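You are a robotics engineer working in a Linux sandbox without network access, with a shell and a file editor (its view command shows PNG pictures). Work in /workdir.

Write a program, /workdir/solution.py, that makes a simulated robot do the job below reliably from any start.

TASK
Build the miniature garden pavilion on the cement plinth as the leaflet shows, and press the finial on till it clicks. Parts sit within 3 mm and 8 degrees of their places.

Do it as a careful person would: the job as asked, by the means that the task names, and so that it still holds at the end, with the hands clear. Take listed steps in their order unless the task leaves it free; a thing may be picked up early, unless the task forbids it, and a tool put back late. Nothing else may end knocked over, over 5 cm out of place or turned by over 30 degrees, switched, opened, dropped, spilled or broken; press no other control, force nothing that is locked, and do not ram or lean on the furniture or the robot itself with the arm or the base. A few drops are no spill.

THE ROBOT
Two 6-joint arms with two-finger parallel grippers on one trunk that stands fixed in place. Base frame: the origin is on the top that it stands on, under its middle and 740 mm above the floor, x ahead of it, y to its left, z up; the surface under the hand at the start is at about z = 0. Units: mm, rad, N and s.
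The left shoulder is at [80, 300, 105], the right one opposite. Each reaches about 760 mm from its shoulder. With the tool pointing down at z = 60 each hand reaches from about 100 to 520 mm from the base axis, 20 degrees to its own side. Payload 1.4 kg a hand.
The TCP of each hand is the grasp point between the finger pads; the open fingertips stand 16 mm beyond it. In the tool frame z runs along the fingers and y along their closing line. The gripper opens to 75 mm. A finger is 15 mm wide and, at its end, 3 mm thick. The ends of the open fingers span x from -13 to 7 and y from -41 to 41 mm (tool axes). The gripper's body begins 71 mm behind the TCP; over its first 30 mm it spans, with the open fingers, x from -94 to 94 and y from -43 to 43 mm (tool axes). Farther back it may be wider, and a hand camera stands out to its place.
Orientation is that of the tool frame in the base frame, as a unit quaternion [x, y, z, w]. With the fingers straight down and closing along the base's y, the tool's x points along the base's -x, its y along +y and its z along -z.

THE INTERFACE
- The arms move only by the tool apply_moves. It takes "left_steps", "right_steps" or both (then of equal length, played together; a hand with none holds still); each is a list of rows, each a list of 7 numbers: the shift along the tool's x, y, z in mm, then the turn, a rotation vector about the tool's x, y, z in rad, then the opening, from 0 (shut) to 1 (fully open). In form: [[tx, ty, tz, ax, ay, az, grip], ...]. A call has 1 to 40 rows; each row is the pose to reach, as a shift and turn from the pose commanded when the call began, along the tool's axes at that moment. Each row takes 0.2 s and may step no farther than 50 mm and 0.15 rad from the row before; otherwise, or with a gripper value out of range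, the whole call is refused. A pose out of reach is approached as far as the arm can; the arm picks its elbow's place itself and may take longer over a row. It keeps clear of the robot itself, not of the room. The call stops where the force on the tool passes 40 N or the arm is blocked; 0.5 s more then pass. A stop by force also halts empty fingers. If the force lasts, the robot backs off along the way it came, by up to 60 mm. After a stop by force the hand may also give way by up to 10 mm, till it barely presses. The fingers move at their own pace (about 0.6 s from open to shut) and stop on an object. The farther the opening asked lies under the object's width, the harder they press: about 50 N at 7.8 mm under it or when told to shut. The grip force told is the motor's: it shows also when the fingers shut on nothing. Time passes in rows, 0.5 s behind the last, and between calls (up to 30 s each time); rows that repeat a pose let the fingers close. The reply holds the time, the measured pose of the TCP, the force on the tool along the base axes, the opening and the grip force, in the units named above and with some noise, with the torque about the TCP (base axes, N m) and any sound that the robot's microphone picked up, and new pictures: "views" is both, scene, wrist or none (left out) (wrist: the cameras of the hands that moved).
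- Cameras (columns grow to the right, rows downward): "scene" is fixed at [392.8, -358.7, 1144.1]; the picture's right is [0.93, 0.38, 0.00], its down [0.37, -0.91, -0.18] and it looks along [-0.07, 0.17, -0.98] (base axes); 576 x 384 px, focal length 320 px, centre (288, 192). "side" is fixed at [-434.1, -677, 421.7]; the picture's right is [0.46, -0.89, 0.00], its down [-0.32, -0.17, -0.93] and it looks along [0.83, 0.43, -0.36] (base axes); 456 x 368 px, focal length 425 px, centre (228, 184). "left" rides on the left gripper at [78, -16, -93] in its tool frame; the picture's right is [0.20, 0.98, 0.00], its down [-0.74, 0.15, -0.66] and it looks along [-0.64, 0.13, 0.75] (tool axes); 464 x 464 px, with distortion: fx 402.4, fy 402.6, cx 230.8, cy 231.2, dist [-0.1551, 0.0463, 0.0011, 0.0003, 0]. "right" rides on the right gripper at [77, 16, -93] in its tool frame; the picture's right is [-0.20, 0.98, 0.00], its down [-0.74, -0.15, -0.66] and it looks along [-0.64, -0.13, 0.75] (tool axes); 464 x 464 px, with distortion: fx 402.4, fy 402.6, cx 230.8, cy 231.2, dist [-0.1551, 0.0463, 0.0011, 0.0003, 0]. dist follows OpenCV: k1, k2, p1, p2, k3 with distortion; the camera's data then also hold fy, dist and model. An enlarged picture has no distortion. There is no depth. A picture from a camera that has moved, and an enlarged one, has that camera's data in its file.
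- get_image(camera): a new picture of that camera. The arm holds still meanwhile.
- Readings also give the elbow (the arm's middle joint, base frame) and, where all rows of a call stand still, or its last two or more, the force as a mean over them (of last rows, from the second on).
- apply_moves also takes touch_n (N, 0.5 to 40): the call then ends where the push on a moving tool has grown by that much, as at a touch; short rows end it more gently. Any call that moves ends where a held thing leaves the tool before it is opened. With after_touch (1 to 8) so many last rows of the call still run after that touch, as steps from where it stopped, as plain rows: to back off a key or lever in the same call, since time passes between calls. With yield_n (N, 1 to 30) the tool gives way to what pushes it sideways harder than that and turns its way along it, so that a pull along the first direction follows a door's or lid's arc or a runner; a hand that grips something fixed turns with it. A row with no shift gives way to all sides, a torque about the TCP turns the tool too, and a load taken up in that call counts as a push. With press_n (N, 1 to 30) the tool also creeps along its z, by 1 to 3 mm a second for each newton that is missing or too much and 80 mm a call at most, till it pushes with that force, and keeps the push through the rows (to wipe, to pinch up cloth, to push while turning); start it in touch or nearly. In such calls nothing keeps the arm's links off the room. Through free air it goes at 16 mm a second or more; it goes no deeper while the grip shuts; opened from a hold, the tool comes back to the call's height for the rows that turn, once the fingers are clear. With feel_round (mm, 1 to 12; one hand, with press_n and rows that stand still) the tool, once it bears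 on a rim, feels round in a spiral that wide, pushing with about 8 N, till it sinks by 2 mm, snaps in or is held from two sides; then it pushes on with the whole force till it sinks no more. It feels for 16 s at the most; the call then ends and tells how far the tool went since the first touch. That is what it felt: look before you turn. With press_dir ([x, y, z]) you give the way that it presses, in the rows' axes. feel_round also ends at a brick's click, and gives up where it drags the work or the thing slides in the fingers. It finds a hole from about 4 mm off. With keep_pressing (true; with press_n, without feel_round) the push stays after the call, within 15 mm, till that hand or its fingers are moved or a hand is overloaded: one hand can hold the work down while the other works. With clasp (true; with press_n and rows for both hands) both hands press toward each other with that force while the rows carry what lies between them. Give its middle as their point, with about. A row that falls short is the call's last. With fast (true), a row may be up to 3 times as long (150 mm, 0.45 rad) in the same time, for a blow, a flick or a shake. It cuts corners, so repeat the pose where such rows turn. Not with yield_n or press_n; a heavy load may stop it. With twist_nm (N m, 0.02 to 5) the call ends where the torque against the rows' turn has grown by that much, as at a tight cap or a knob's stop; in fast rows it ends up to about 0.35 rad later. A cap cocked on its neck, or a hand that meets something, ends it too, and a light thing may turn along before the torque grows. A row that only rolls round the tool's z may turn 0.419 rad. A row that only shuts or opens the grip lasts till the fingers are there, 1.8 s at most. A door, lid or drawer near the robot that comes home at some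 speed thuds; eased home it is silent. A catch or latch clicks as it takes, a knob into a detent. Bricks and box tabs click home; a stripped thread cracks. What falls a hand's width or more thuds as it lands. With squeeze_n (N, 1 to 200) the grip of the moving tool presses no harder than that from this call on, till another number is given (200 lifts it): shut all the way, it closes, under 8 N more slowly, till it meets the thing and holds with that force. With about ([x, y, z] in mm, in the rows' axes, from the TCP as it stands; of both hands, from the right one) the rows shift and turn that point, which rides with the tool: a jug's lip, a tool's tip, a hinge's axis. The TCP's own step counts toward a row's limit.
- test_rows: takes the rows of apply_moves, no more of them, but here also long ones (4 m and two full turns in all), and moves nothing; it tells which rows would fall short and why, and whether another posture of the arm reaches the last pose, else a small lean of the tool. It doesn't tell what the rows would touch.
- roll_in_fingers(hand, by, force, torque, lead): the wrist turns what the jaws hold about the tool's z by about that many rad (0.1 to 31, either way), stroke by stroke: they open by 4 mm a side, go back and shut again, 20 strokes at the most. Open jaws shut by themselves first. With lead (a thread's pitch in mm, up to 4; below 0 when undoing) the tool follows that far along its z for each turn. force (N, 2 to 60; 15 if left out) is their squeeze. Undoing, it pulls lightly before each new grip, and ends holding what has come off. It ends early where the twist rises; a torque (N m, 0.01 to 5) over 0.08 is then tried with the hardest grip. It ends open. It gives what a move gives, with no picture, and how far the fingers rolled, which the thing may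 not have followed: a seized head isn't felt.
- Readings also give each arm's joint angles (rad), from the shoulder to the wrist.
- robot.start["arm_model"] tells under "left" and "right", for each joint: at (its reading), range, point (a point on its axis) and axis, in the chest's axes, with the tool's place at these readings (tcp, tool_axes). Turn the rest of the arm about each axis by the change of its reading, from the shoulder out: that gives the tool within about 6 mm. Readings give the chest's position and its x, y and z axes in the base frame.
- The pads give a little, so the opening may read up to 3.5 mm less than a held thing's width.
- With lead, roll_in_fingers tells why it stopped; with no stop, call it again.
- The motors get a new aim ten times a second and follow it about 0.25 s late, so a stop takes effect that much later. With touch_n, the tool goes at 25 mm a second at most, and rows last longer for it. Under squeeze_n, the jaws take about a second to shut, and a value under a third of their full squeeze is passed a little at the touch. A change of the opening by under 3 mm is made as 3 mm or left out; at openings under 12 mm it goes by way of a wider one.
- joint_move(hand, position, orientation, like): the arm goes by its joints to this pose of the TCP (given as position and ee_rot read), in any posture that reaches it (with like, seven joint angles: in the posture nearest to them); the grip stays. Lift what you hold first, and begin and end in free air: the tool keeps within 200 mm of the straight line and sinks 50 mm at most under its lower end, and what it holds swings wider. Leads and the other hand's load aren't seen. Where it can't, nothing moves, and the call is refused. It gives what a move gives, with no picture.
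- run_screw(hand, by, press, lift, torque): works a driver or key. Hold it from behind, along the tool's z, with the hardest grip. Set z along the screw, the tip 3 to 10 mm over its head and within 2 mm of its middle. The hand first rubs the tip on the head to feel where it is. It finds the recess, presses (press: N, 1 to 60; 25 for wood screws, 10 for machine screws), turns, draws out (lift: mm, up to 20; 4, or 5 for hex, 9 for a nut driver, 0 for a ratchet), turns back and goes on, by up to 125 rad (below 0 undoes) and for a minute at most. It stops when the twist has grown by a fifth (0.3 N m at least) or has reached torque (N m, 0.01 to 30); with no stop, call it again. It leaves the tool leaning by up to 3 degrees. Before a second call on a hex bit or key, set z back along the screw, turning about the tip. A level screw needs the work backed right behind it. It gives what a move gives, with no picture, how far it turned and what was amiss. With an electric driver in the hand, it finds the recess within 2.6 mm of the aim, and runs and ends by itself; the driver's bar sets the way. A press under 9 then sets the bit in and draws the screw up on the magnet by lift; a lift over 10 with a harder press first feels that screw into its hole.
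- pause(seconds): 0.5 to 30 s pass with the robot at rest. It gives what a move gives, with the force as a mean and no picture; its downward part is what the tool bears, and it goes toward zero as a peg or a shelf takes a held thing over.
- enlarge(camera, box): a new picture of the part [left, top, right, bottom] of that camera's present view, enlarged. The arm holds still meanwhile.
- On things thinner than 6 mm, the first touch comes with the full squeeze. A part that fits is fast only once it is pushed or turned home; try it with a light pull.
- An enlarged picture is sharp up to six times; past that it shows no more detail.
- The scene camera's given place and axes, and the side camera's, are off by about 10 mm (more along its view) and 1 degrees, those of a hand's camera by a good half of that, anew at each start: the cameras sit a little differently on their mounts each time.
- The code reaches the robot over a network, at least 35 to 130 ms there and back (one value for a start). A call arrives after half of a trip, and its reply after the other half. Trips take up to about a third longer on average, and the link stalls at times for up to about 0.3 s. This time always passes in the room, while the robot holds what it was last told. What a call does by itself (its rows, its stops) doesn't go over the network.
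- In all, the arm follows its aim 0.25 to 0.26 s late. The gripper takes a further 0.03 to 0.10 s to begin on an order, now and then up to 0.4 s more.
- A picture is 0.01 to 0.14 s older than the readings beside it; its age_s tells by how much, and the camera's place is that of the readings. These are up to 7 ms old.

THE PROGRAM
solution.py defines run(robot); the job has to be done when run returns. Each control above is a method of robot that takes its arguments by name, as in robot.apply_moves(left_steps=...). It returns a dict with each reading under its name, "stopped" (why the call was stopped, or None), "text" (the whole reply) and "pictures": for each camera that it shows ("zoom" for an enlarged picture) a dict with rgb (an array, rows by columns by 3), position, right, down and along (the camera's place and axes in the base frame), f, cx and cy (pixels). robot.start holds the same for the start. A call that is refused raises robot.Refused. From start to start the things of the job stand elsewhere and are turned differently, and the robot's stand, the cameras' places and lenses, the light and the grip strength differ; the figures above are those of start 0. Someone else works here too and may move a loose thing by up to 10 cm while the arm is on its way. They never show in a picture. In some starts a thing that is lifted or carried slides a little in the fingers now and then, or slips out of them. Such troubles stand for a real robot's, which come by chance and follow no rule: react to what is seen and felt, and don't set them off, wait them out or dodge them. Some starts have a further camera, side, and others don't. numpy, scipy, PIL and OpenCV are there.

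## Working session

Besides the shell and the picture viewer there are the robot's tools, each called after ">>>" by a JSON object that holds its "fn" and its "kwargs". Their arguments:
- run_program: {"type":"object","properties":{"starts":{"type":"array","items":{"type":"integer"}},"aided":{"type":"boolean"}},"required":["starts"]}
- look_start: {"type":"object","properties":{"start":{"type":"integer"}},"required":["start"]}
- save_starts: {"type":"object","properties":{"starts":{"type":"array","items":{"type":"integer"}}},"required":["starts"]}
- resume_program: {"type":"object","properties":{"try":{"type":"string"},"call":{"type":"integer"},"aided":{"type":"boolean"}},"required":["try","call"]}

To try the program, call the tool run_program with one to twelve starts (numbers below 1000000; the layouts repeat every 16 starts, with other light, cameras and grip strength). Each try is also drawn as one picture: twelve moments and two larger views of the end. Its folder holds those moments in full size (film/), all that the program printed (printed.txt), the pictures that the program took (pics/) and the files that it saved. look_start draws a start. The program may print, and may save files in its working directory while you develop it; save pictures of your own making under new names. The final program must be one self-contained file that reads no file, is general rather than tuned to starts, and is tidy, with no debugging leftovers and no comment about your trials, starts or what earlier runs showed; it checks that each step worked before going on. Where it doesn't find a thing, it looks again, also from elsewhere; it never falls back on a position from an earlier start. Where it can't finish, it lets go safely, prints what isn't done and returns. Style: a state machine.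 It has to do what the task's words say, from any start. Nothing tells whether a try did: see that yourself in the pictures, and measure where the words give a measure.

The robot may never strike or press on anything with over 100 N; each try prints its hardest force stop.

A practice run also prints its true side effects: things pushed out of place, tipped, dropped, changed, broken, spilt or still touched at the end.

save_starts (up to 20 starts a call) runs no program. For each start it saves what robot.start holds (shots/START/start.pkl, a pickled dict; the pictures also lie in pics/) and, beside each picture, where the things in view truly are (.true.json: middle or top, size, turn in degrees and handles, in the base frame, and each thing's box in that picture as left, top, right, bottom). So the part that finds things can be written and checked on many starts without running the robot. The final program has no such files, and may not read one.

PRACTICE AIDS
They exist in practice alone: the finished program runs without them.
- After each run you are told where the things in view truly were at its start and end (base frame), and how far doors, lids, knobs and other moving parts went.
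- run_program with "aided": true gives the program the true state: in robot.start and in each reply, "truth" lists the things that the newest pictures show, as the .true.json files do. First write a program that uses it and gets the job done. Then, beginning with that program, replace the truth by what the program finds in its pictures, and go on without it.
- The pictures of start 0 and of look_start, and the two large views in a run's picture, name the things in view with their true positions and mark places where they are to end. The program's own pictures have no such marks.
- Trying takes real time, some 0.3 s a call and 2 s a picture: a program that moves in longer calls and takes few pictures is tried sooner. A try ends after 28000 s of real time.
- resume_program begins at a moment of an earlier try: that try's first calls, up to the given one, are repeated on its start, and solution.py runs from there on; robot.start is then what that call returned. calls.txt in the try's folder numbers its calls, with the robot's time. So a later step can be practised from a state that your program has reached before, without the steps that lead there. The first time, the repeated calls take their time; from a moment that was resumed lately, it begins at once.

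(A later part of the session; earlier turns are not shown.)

```bash
cd /workdir && ls -la . src dev tools runs | head -120 && wc -l src/*.py
```

```text
.:
total 144
drwxr-xr-x 12 agent agent  4096 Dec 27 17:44 .
drwxr-xr-x 22 root  root   4096 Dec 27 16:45 ..
drwxr-xr-x  2 agent agent  4096 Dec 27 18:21 __pycache__
drwxr-xr-x  2 agent agent  4096 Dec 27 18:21 dev
drwxr-xr-x  2 agent agent  4096 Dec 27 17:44 old
drwxr-xr-x  2 agent agent  4096 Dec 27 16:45 pics
drwxr-xr-x 29 agent agent  4096 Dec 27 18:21 runs
drwxr-xr-x 18 agent agent  4096 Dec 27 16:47 shots
-rw-r--r--  1 agent agent 91666 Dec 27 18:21 solution.py
drwxr-xr-x  2 agent agent  4096 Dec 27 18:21 src
drwxr-xr-x  3 agent agent  4096 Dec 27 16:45 start0
drwxr-xr-x  2 agent agent  4096 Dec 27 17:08 tools
drwxr-xr-x  2 agent agent  4096 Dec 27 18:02 view

dev:
total 93656
drwxr-xr-x  2 agent agent     4096 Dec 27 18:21 .
drwxr-xr-x 12 agent agent     4096 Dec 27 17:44 ..
-rw-r--r--  1 agent agent     1217 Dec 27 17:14 a4.py
-rw-r--r--  1 agent agent     1206 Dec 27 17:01 a_arm.py
-rw-r--r--  1 agent agent     2860 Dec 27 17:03 a_arm2.py
-rw-r--r--  1 agent agent      798 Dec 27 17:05 a_arm3.py
-rw-r--r--  1 agent agent    50882 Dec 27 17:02 arm13.pkl
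-rw-r--r--  1 agent agent   121697 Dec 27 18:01 colours.pkl
-rw-r--r--  1 agent agent      860 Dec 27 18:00 core.py
-rw-r--r--  1 agent agent     5586 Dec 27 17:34 fing.pkl
-rw-r--r--  1 agent agent     3722 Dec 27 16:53 kin0.py
-rw-r--r--  1 agent agent      541 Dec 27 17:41 leaf.py
-rw-r--r--  1 agent agent     1089 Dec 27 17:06 m2.py
-rw-r--r--  1 agent agent     3214 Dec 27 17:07 m3.py
-rw-r--r--  1 agent agent     1254 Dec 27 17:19 m4.py
-rw-r--r--  1 agent agent     1622 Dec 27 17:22 m5.py
-rw-r--r--  1 agent agent     1580 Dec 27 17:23 m6.py
-rw-r--r--  1 agent agent     4107 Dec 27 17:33 m7.py
-rw-r--r--  1 agent agent     1343 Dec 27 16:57 m_plinth.py
-rw-r--r--  1 agent agent     2933 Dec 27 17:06 meas.py
-rw-r--r--  1 agent agent      991 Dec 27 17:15 mock.py
-rw-r--r--  1 agent agent 95560739 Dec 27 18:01 mosaics.pkl
-rw-r--r--  1 agent agent     3518 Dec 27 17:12 p1.py
-rw-r--r--  1 agent agent     1383 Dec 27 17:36 p11.py
-rw-r--r--  1 agent agent     1067 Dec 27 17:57 p12.py
-rw-r--r--  1 agent agent     2266 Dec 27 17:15 p2.py
-rw-r--r--  1 agent agent     2153 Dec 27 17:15 pa.py
-rw-r--r--  1 agent agent      922 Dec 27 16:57 plinthviews.pkl
-rw-r--r--  1 agent agent      762 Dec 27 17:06 rackcams.pkl
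-rw-r--r--  1 agent agent     4007 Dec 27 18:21 spy.py
-rw-r--r--  1 agent agent      519 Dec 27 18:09 sv.py
-rw-r--r--  1 agent agent     1289 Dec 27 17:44 t_chain.py
-rw-r--r--  1 agent agent     1688 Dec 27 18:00 t_col.py
-rw-r--r--  1 agent agent     1116 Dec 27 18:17 t_drag.py
-rw-r--r--  1 agent agent     1219 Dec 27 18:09 t_find.py
-rw-r--r--  1 agent agent      800 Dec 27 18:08 t_find2.py
-rw-r--r--  1 agent agent     1066 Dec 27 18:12 t_find3.py
-rw-r--r--  1 agent agent     1655 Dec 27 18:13 t_plan.py
-rw-r--r--  1 agent agent     1177 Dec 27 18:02 truth.py
-rw-r--r--  1 agent agent     7659 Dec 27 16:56 vis0.py

runs:
total 116
drwxr-xr-x 29 agent agent 4096 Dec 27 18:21 .
drwxr-xr-x 12 agent agent 4096 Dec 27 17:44 ..
drwxr-xr-x  3 agent agent 4096 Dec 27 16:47 002_start1
drwxr-xr-x  4 agent agent 4096 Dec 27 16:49 003_start1
drwxr-xr-x  4 agent agent 4096 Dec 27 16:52 004_start1
drwxr-xr-x  4 agent agent 4096 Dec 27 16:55 005_start1
drwxr-xr-x  4 agent agent 4096 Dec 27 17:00 006_start13
drwxr-xr-x  4 agent agent 4096 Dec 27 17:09 007_start13
drwxr-xr-x  4 agent agent 4096 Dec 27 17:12 008_start13
drwxr-xr-x  4 agent agent 4096 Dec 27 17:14 009_start13
drwxr-xr-x  4 agent agent 4096 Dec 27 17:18 010_start13
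drwxr-xr-x  4 agent agent 4096 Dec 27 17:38 011_start13
drwxr-xr-x  4 agent agent 4096 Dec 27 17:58 012_start0
drwxr-xr-x  4 agent agent 4096 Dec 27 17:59 013_start17
drwxr-xr-x  4 agent agent 4096 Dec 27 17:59 013_start18
drwxr-xr-x  4 agent agent 4096 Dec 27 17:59 013_start19
drwxr-xr-x  4 agent agent 4096 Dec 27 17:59 013_start20
drwxr-xr-x  4 agent agent 4096 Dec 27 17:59 013_start21
drwxr-xr-x  4 agent agent 4096 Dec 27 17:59 013_start22
drwxr-xr-x  4 agent agent 4096 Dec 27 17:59 013_start23
drwxr-xr-x  4 agent agent 4096 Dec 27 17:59 013_start24
drwxr-xr-x  4 agent agent 4096 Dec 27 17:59 014_start25
drwxr-xr-x  4 agent agent 4096 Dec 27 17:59 014_start26
drwxr-xr-x  4 agent agent 4096 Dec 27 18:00 014_start27
drwxr-xr-x  4 agent agent 4096 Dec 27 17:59 014_start28
drwxr-xr-x  4 agent agent 4096 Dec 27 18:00 014_start29
drwxr-xr-x  4 agent agent 4096 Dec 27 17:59 014_start30
drwxr-xr-x  4 agent agent 4096 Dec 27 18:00 014_start31
drwxr-xr-x  4 agent agent 4096 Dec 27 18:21 015_start13

src:
total 116
drwxr-xr-x  2 agent agent  4096 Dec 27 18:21 .
drwxr-xr-x 12 agent agent  4096 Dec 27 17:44 ..
-rw-r--r--  1 agent agent  2570 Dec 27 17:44 10_geometry.py
-rw-r--r--  1 agent agent  4812 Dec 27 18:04 20_shape.py
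-rw-r--r--  1 agent agent  8254 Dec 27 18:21 25_parts.py
-rw-r--r--  1 agent agent  3610 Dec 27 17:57 30_belief.py
-rw-r--r--  1 agent agent 12779 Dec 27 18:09 35_vision.py
-rw-r--r--  1 agent agent  6797 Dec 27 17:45 40_chain.py
-rw-r--r--  1 agent agent  7147 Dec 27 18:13 45_arm.py
-rw-r--r--  1 agent agent  8123 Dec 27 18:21 50_room.py
-rw-r--r--  1 agent agent 12723 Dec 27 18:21 60_world.py
-rw-r--r--  1 agent agent  5063 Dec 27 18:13 70_plan.py
-rw-r--r--  1 agent agent 15781 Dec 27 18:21 80_job.py

tools:
total 24
drwxr-xr-x  2 agent agent 4096 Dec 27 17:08 .
drwxr-xr-x 12 agent agent 4096 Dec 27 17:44 ..
-rwxr-xr-x  1 agent agent   97 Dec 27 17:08 build.sh
-rw-r--r--  1 agent agent  767 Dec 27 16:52 mont.py
-rw-r--r--  1 agent agent 1468 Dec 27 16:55 remosaic.py
-rw-r--r--  1 agent agent  651 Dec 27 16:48 sheet.py
  104 src/10_geometry.py
  123 src/20_shape.py
  166 src/25_parts.py
   90 src/30_belief.py
  228 src/35_vision.py
  122 src/40_chain.py
  142 src/45_arm.py
  143 src/50_room.py
  216 src/60_world.py
   92 src/70_plan.py
  333 src/80_job.py
 1759 total
```

```bash
cd /workdir && cat src/0*.py src/10_geometry.py src/20_shape.py src/25_parts.py 2>/dev/null
```

```text
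from functools import cached_property, lru_cache

import cv2
import numpy as np
from scipy.spatial import ConvexHull
from scipy.spatial.transform import Rotation

# ----------------------------------------------------------------------------
# Poses: 4x4 matrices, mm and rad. A small change of pose is (shift, turn).
# ----------------------------------------------------------------------------

X, Y, Z = np.eye(3)
DEG = np.pi / 180


def turn(vector):
    return cv2.Rodrigues(np.asarray(vector, float))[0]


def turn_vector(R):
    return Rotation.from_matrix(R).as_rotvec()


def spin(axis, angles):
    """Rotations about one unit axis, for any array of angles."""
    K, a = np.cross(np.eye(3), axis), np.asarray(angles, float)[..., None, None]
    return np.eye(3) + np.sin(a) * K + (1 - np.cos(a)) * (K @ K)


def nearest_rotation(M):
    u, _, vt = np.linalg.svd(M)
    return u @ vt


def pose(R=np.eye(3), p=(0, 0, 0)):
    T = np.zeros(np.broadcast_shapes(np.shape(R)[:-2], np.shape(p)[:-1]) + (4, 4))
    T[..., :3, :3], T[..., :3, 3], T[..., 3, 3] = R, p, 1
    return T


def flat_pose(x, y, z=0.0, yaw=0.0):
    return pose(spin(Z, yaw), (x, y, z))


def inverse(T):
    return pose(T[:3, :3].T, -T[:3, :3].T @ T[:3, 3])


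def carry(T, points):
    moved = np.asarray(points, float) @ np.swapaxes(T[..., :3, :3], -1, -2)
    return moved + (T[:3, 3] if T.ndim == 2 else T[..., None, :3, 3])


def nudge(T, change):
    return T @ pose(turn(change[3:]), change[:3])


def gap(A, B):
    """The change, along A's axes, that takes A to B."""
    D = inverse(A) @ B
    return np.r_[D[:3, 3], turn_vector(D[:3, :3])]


def shifted(T, by):
    return pose(T[..., :3, :3], T[..., :3, 3] + by)


def yaw_of(T):
    return np.arctan2(T[1, 0] - T[0, 1], T[0, 0] + T[1, 1])


def lean_of(T):
    return np.arccos(np.clip(T[2, 2], -1, 1))


def length(v):
    return float(np.linalg.norm(v))


def unit(v):
    return np.asarray(v, float) / max(length(v), 1e-9)


def wrapped(angle):
    return (angle + np.pi) % (2 * np.pi) - np.pi


def adjoint(T):
    A = np.zeros((6, 6))
    A[:3, :3] = A[3:, 3:] = T[:3, :3]
    A[:3, 3:] = np.cross(T[:3, 3], T[:3, :3].T).T
    return A


def spread(shift, degrees):
    """A pose's covariance from standard deviations; each argument is one number or three."""
    return np.diag(np.r_[np.ones(3) * shift, np.ones(3) * degrees * DEG] ** 2)


def in_axes(R, covariance):
    """A covariance given along outer axes, for a frame that is turned by R against them."""
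    A = adjoint(pose(R.T))
    return A @ covariance @ A.T



# ----------------------------------------------------------------------------
# Shapes: convex solids that fill space, and the edges that a camera sees.
# ----------------------------------------------------------------------------

def rectangle(width, depth, x=0.0, y=0.0):
    return np.array([[-1, -1], [1, -1], [1, 1], [-1, 1]]) * [width / 2, depth / 2] + [x, y]


def square(width, x=0.0, y=0.0):
    return rectangle(width, width, x, y)


def circle(radius, x=0.0, y=0.0, n=32):
    a = np.arange(n) * 2 * np.pi / n
    return np.c_[x + radius * np.cos(a), y + radius * np.sin(a)]


def at_height(outline, z):
    return np.c_[outline, np.full(len(outline), float(z))]


class Shape:
    def __init__(self):
        self.solids, self.lines, self.flanks = [], [], []

    def solid(self, *corners):
        self.solids.append(np.vstack(corners).astype(float))
        return self

    def stroke(self, points):
        self.lines += list(zip(points, points[1:]))
        return self

    def rim(self, outline, z):
        return self.stroke(at_height(np.vstack([outline, outline[:1]]), z))

    def loft(self, low, z0, high, z1, foot=True, top=True, sides=True):
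        A, B = at_height(low, z0), at_height(high, z1)
        for outline, z in [(low, z0)] * foot + [(high, z1)] * top:
            self.rim(outline, z)
        self.lines += list(zip(A, B)) * sides
        return self.solid(A, B)

    def block(self, outline, z0, z1, **edges):
        return self.loft(outline, z0, outline, z1, **edges)

    def filler(self, outline, z0, z1):
        return self.block(outline, z0, z1, foot=False, top=False, sides=False)

    def lathe(self, profile, rims):
        """A body turned about z, from (radius, height) pairs; rims: the pairs that show as circles."""
        for (r0, z0), (r1, z1) in zip(profile, profile[1:]):
            if z1 > z0:
                self.solid(at_height(circle(r0, n=16), z0), at_height(circle(r1, n=16), z1))
                self.flanks.append((r0, z0, r1, z1))
        for k in rims:
            self.rim(circle(profile[k][0]), profile[k][1])
        return self

    @cached_property
    def corners(self):
        return np.vstack(self.solids)

    @cached_property
    def middle(self):
        return (self.corners.min(0) + self.corners.max(0)) / 2

    @cached_property
    def radius(self):
        return np.linalg.norm(self.corners - self.middle, axis=1).max()

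    @cached_property
    def faces(self):
        """Each solid's face planes."""
        planes = [ConvexHull(corners).equations for corners in self.solids]
        return [p[np.unique(p.round(3), axis=0, return_index=True)[1]] for p in planes]

    @cached_property
    def _packed(self):
        return np.vstack(self.faces), np.cumsum([0] + [len(f) for f in self.faces[:-1]])

    @cached_property
    def skin(self):
        """Points spread evenly over the surface."""
        random = np.random.default_rng(0)
        tiles = np.vstack([corners[ConvexHull(corners).simplices] for corners in self.solids])
        area = np.linalg.norm(np.cross(tiles[:, 1] - tiles[:, 0], tiles[:, 2] - tiles[:, 0]), axis=1)
        chosen = tiles[random.choice(len(tiles), 300, p=area / area.sum())]
        return np.einsum("nk,nkj->nj", random.dirichlet(np.ones(3), len(chosen)), chosen)

    def edges(self, eye):
        """The fixed edges, and the outlines of round flanks as seen from eye."""
        lines = list(self.lines)
        away, bearing = max(np.hypot(*eye[:2]), 1e-6), np.arctan2(eye[1], eye[0])
        for r0, z0, r1, z1 in self.flanks:
            cosine = (r0 + (r1 - r0) / (z1 - z0) * (eye[2] - z0)) / away
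            for side in (-1, 1) if abs(cosine) < 1 else ():
                a = bearing + side * np.arccos(cosine)
                lines.append(([r0 * np.cos(a), r0 * np.sin(a), z0], [r1 * np.cos(a), r1 * np.sin(a), z1]))
        return np.array(lines, float).reshape(-1, 2, 3)

    def hides(self, points, eye, grow=-0.12):
        planes, first = self._packed
        out = points @ planes[:, :3].T + planes[:, 3] - grow
        rate = (eye - points) @ planes[:, :3].T + 1e-12
        cross = -out / rate
        enter = np.maximum.reduceat(np.where(rate < 0, cross, 0), first, axis=1)
        leave = np.minimum.reduceat(np.where(rate > 0, cross, 1), first, axis=1)
        return (np.maximum(enter, 0) < np.minimum(leave, 1)).any(1)


class Balls:
    """Something that only ever hides other things."""

    def __init__(self, centres, radius):
        self.centres, self.radius = centres, radius

    def hides(self, points, eye, grow=0.0):
        rays, to = points - eye, self.centres - eye
        share = np.clip(rays @ to.T / (rays ** 2).sum(1)[:, None], 0, 1)
        return (np.linalg.norm(rays[:, None] * share[..., None] - to, axis=2) < self.radius + grow).any(1)


# ----------------------------------------------------------------------------
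# The kit, and the leaflet's steps. Each thing's origin is under its middle;
# the plinth's is under the middle of the posts, with the step toward -y.
# ----------------------------------------------------------------------------

CORNERS = square(100)
TIER = 30.0


def plinth_shape():
    shape = Shape().block(rectangle(164, 194, 0, -15), 0, 14.5).block(square(136), 14.5, TIER)
    for x, y in CORNERS:
        shape.rim(square(17, x, y), TIER)
    for radius, x, y in (8.6, -29, -14), (8.6, 29, -14), (10.6, 0, 4):
        shape.rim(circle(radius, x, y), TIER)
    return shape.rim(rectangle(47.6, 33.2, 0, -87.2), 14.5)


def step_shape():
    shape = Shape().filler(rectangle(46, 32), 0, 12).filler(rectangle(46, 16, 0, 8), 12, 20)
    profile = np.array([(-16, 1), (-16, 12), (0, 12), (0, 20), (16, 20), (16, 1), (-16, 1)])
    ends = [np.c_[np.full(len(profile), x), profile] for x in (-23, 23)]
    shape.lines += list(zip(*ends))[:-1]
    return shape.stroke(ends[0]).stroke(ends[1])


def post_shape():
    shape = Shape().block(square(16), 1, 12, top=False, sides=False).filler(square(14), 0, 1).filler(square(8), 12, 88)
    for x, y in square(2):
        shape.filler(square(5.5, 5.25 * x, 5.25 * y), 12, 91)
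        shape.stroke(np.array([(8 * x, 8 * y, 1), (8 * x, 8 * y, 91)]))
        shape.stroke(np.array([(8 * x, 2.5 * y, 12), (8 * x, 2.5 * y, 91), (8 * x, 8 * y, 91),
                               (2.5 * x, 8 * y, 91), (2.5 * x, 8 * y, 12)]))
    return shape.lathe([(3.3, 88), (3.3, 98), (1.7, 100)], [2])


def frame_shape():
    shape = Shape()
    for width in 118, 84:
        shape.rim(square(width), 0).rim(square(width), 12)
        shape.lines += list(zip(at_height(square(width), 0), at_height(square(width), 12)))
    for side in -50.5, 50.5:
        shape.filler(rectangle(118, 17, 0, side), 0, 12).filler(rectangle(17, 118, side, 0), 0, 12)
    for x, y in CORNERS:
        shape.rim(circle(4, x, y, 16), 12)
    return shape


def large_roof_shape():
    shape = Shape().block(square(82.8), 2, 8, top=False).filler(square(79), 0, 2).block(square(156), 8, 12)
    shape.loft(square(156), 12, square(90), 22, False, False, False).loft(square(90), 22, square(30), 41, False, False, False)
    return shape.block(square(30), 41, 62.6, foot=False).filler(square(27.2), 62.6, 64)


def small_roof_shape():
    shape = Shape().block(square(86), 0, 4).loft(square(86), 4, square(17.6), 25.5, False, False, False)
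    return shape.lathe([(8, 25.5), (8, 40), (2.37, 40), (2.37, 47.5), (1.1, 49)], [0, 1])


def finial_shape():
    return Shape().lathe([(7.5, 0), (7.5, 10.4), (4.4, 13.5), (6.5, 16.6), (0.7, 27)], [0, 1, 3])


def leaflet_shape():
    low, high = rectangle(420, 193), rectangle(420, 2, 0, 57)
    face = np.vstack([at_height(low[:2], 0), at_height(high[1::-1], 265), at_height(low[:1], 0)])
    return Shape().solid(at_height(low, 0), at_height(high, 265)).stroke(face)


class Colour:
    def __init__(self, hues, saturations, least_light=0):
        self.hues, self.saturations, self.least_light = hues, saturations, least_light

    def is_like(self, other):
        return all(a[0] < b[1] and b[0] < a[1] for a, b in ((self.hues, other.hues), (self.saturations, other.saturations)))

    def mask(self, view):
        hue, saturation, light = view.colours
        return (((hue - self.hues[0]) % 360 <= self.hues[1] - self.hues[0]) & (light > self.least_light)
                & (saturation >= self.saturations[0]) & (saturation <= self.saturations[1]))


TOP = Colour((197, 245), (0.12, 0.6))
GREY = Colour((0, 360), (0, 0.15), 65)
GREEN = Colour((140, 197), (0.25, 9))
RED = Colour((-20, 40), (0.22, 9))
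ORANGE = Colour((15, 46), (0.38, 9))
BROWN = Colour((0, 55), (0.11, 0.55))
PINE = Colour((45, 80), (0.18, 9))
GOLD = Colour((62, 100), (0.3, 9))


class Kind:
    """turns: how often it looks the same in a turn about z (ROUND: always).
    holds: where it can be pinched, as the first arguments of Grasp.
    lying: the turns, in degrees, that take it from upright to the other ways in which it lies still."""

    def __init__(self, name, shape, colour, turns, holds=(), lying=()):
        self.name, self.shape, self.colour, self.turns, self.holds = name, shape, colour, turns, holds
        self.rests = [pose(turn(vector * DEG)) for vector in (0 * Z, *lying)]
        self.rests = [shifted(T, -np.r_[carry(T, shape.middle)[:2], carry(T, shape.corners)[:, 2].min()]) for T in self.rests]

    def equals(self, T):
        return T @ flat_pose(0, 0, 0, np.arange(self.turns) * 2 * np.pi / self.turns)

    def yaws(self, rest):
        """The turns on the top that are worth trying in a search; the leaflet faces the robot."""
        first, last = (-135, -40) if self is LEAFLET else (0, 360 / self.turns if lean_of(rest) < 0.1 else 360)
        return np.arange(first, last, 15 if self.shape.radius < 60 else 7.5) * DEG


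def nearest_equal(kind, T, near):
    """Of the poses in which a thing at T looks the same, the one that is turned least against near."""
    angle = yaw_of(inverse(T) @ near)
    step = 2 * np.pi / kind.turns
    return T @ flat_pose(0, 0, 0, angle if kind.turns == ROUND else round(angle / step) * step)


ROUND = 24
PLINTH = Kind("plinth", plinth_shape(), GREY, 1)
RACK = Kind("parts holder", Shape().block(rectangle(230, 130), 0, 18), PINE, 2)
LEAFLET = Kind("leaflet", leaflet_shape(), GREY, 1)
STEP = Kind("step block", step_shape(), GREY, 1,
            [(0, 7, z, way, 46, cost) for z, cost in ((12, 0), (15.5, 1)) for way in (90, -90)]
            + [(0, 8, 17.5, way, 16, 2) for way in (0, 180)] + [(0, 0, 8, way, 32, 1) for way in (0, 180)],
            [-90 * X, 90 * Y, -90 * Y])
STOOL = Kind("drum stool", Shape().lathe([(7.9, 0), (7.9, 24), (6.9, 25)], [0, 1]), GREEN, ROUND,
             [(0, 0, 16, 0, 15.8, 0), (0, 0, 19.5, 0, 15.8, 0.7)], [90 * Y])
TABLE = Kind("miniature table", Shape().lathe([(10, 0), (10, 28), (15.6, 28), (15.6, 37)], [0, 2, 3]), GREY, ROUND,
             [(0, 0, 30, 0, 31.2, 0), (0, 0, 33, 0, 31.2, 0.7)], [79 * Y, 180 * Y])
POST = Kind("grooved post", post_shape(), RED, 4,
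            [(0, 0, z, 0, 16, cost) for z, cost in ((42, 0.3), (58, 0), (76, 0.6))], [90 * Y])
SCREEN = Kind("lattice screen", Shape().block(rectangle(90.4, 4), 0, 70), PINE, 2,
              [(x, 0, z, 0, 4, abs(x) / 60 + cost) for x in (-26, 0, 26) for z, cost in ((24, 0.3), (42, 0), (58, 0.2))], [90 * X])
RAILING = Kind("low railing", Shape().block(rectangle(90.4, 4), 0, 32), PINE, 2,
               [(x, 0, z, 0, 4, abs(x) / 60 + cost) for x in (-26, 0, 26) for z, cost in ((21, 0), (25, 0.3))], [90 * X])
FRAME = Kind("beam frame", frame_shape(), BROWN, 4,
             [(0, y, z, 0, 17, cost) for y in (-50.5, 50.5) for z, cost in ((6, 0), (8, 0.4), (9.5, 1.5))])
LARGE_ROOF = Kind("large roof", large_roof_shape(), ORANGE, 4, [(0, 0, 50, 0, 30, 0), (0, 0, 54, 0, 30, 0.5)])
SMALL_ROOF = Kind("small roof", small_roof_shape(), ORANGE, 4,
                  [(0, 0, z, way, 16, cost) for z, cost in ((32, 0), (35, 0.6)) for way in range(0, 90, 15)])
FINIAL = Kind("finial", finial_shape(), GOLD, ROUND, [(0, 0, 8.5, 0, 15, 0), (0, 0, 7.5, 90, 27, 2, 1), (0, 0, 7.5, -90, 27, 2, 1)], [97 * Y])


class Place:
    """A part's place; depth: how far it sinks from where it first meets its seat; on: the parts that make the seat."""

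    def __init__(self, kind, x, y, z, depth, on=None, degrees=0):
        self.kind, self.T, self.depth, self.on = kind, flat_pose(x, y, z, degrees * DEG), depth, on


LEAFLET_STEPS = [
    [Place(STEP, 0, -87.2, 10, 4.5)],
    [Place(STOOL, -29, -14, 22, 8), Place(STOOL, 29, -14, 22, 8), Place(TABLE, 0, 4, 22, 8)],
    [Place(POST, x, y, 18, 12) for x, y in CORNERS],
    [Place(SCREEN, 0, 50, TIER, 80, POST)],
    [Place(RAILING, x, 0, TIER, 80, POST, 90) for x in (-50, 50)],
    [Place(FRAME, 0, 0, 110, 8, POST)],
    [Place(LARGE_ROOF, 0, 0, 114, 8, FRAME)],
    [Place(SMALL_ROOF, 0, 0, 173, 5, LARGE_ROOF)],
    [Place(FINIAL, 0, 0, 213, 9, SMALL_ROOF)],
]
RACK_SLOTS = ([Place(POST, x, -45, 6, 12) for x in (-90, -30, 30, 90)]
              + [Place(RAILING, x, 5, 6, 12) for x in (-55, 55)] + [Place(SCREEN, 0, 47, 6, 12)])
```

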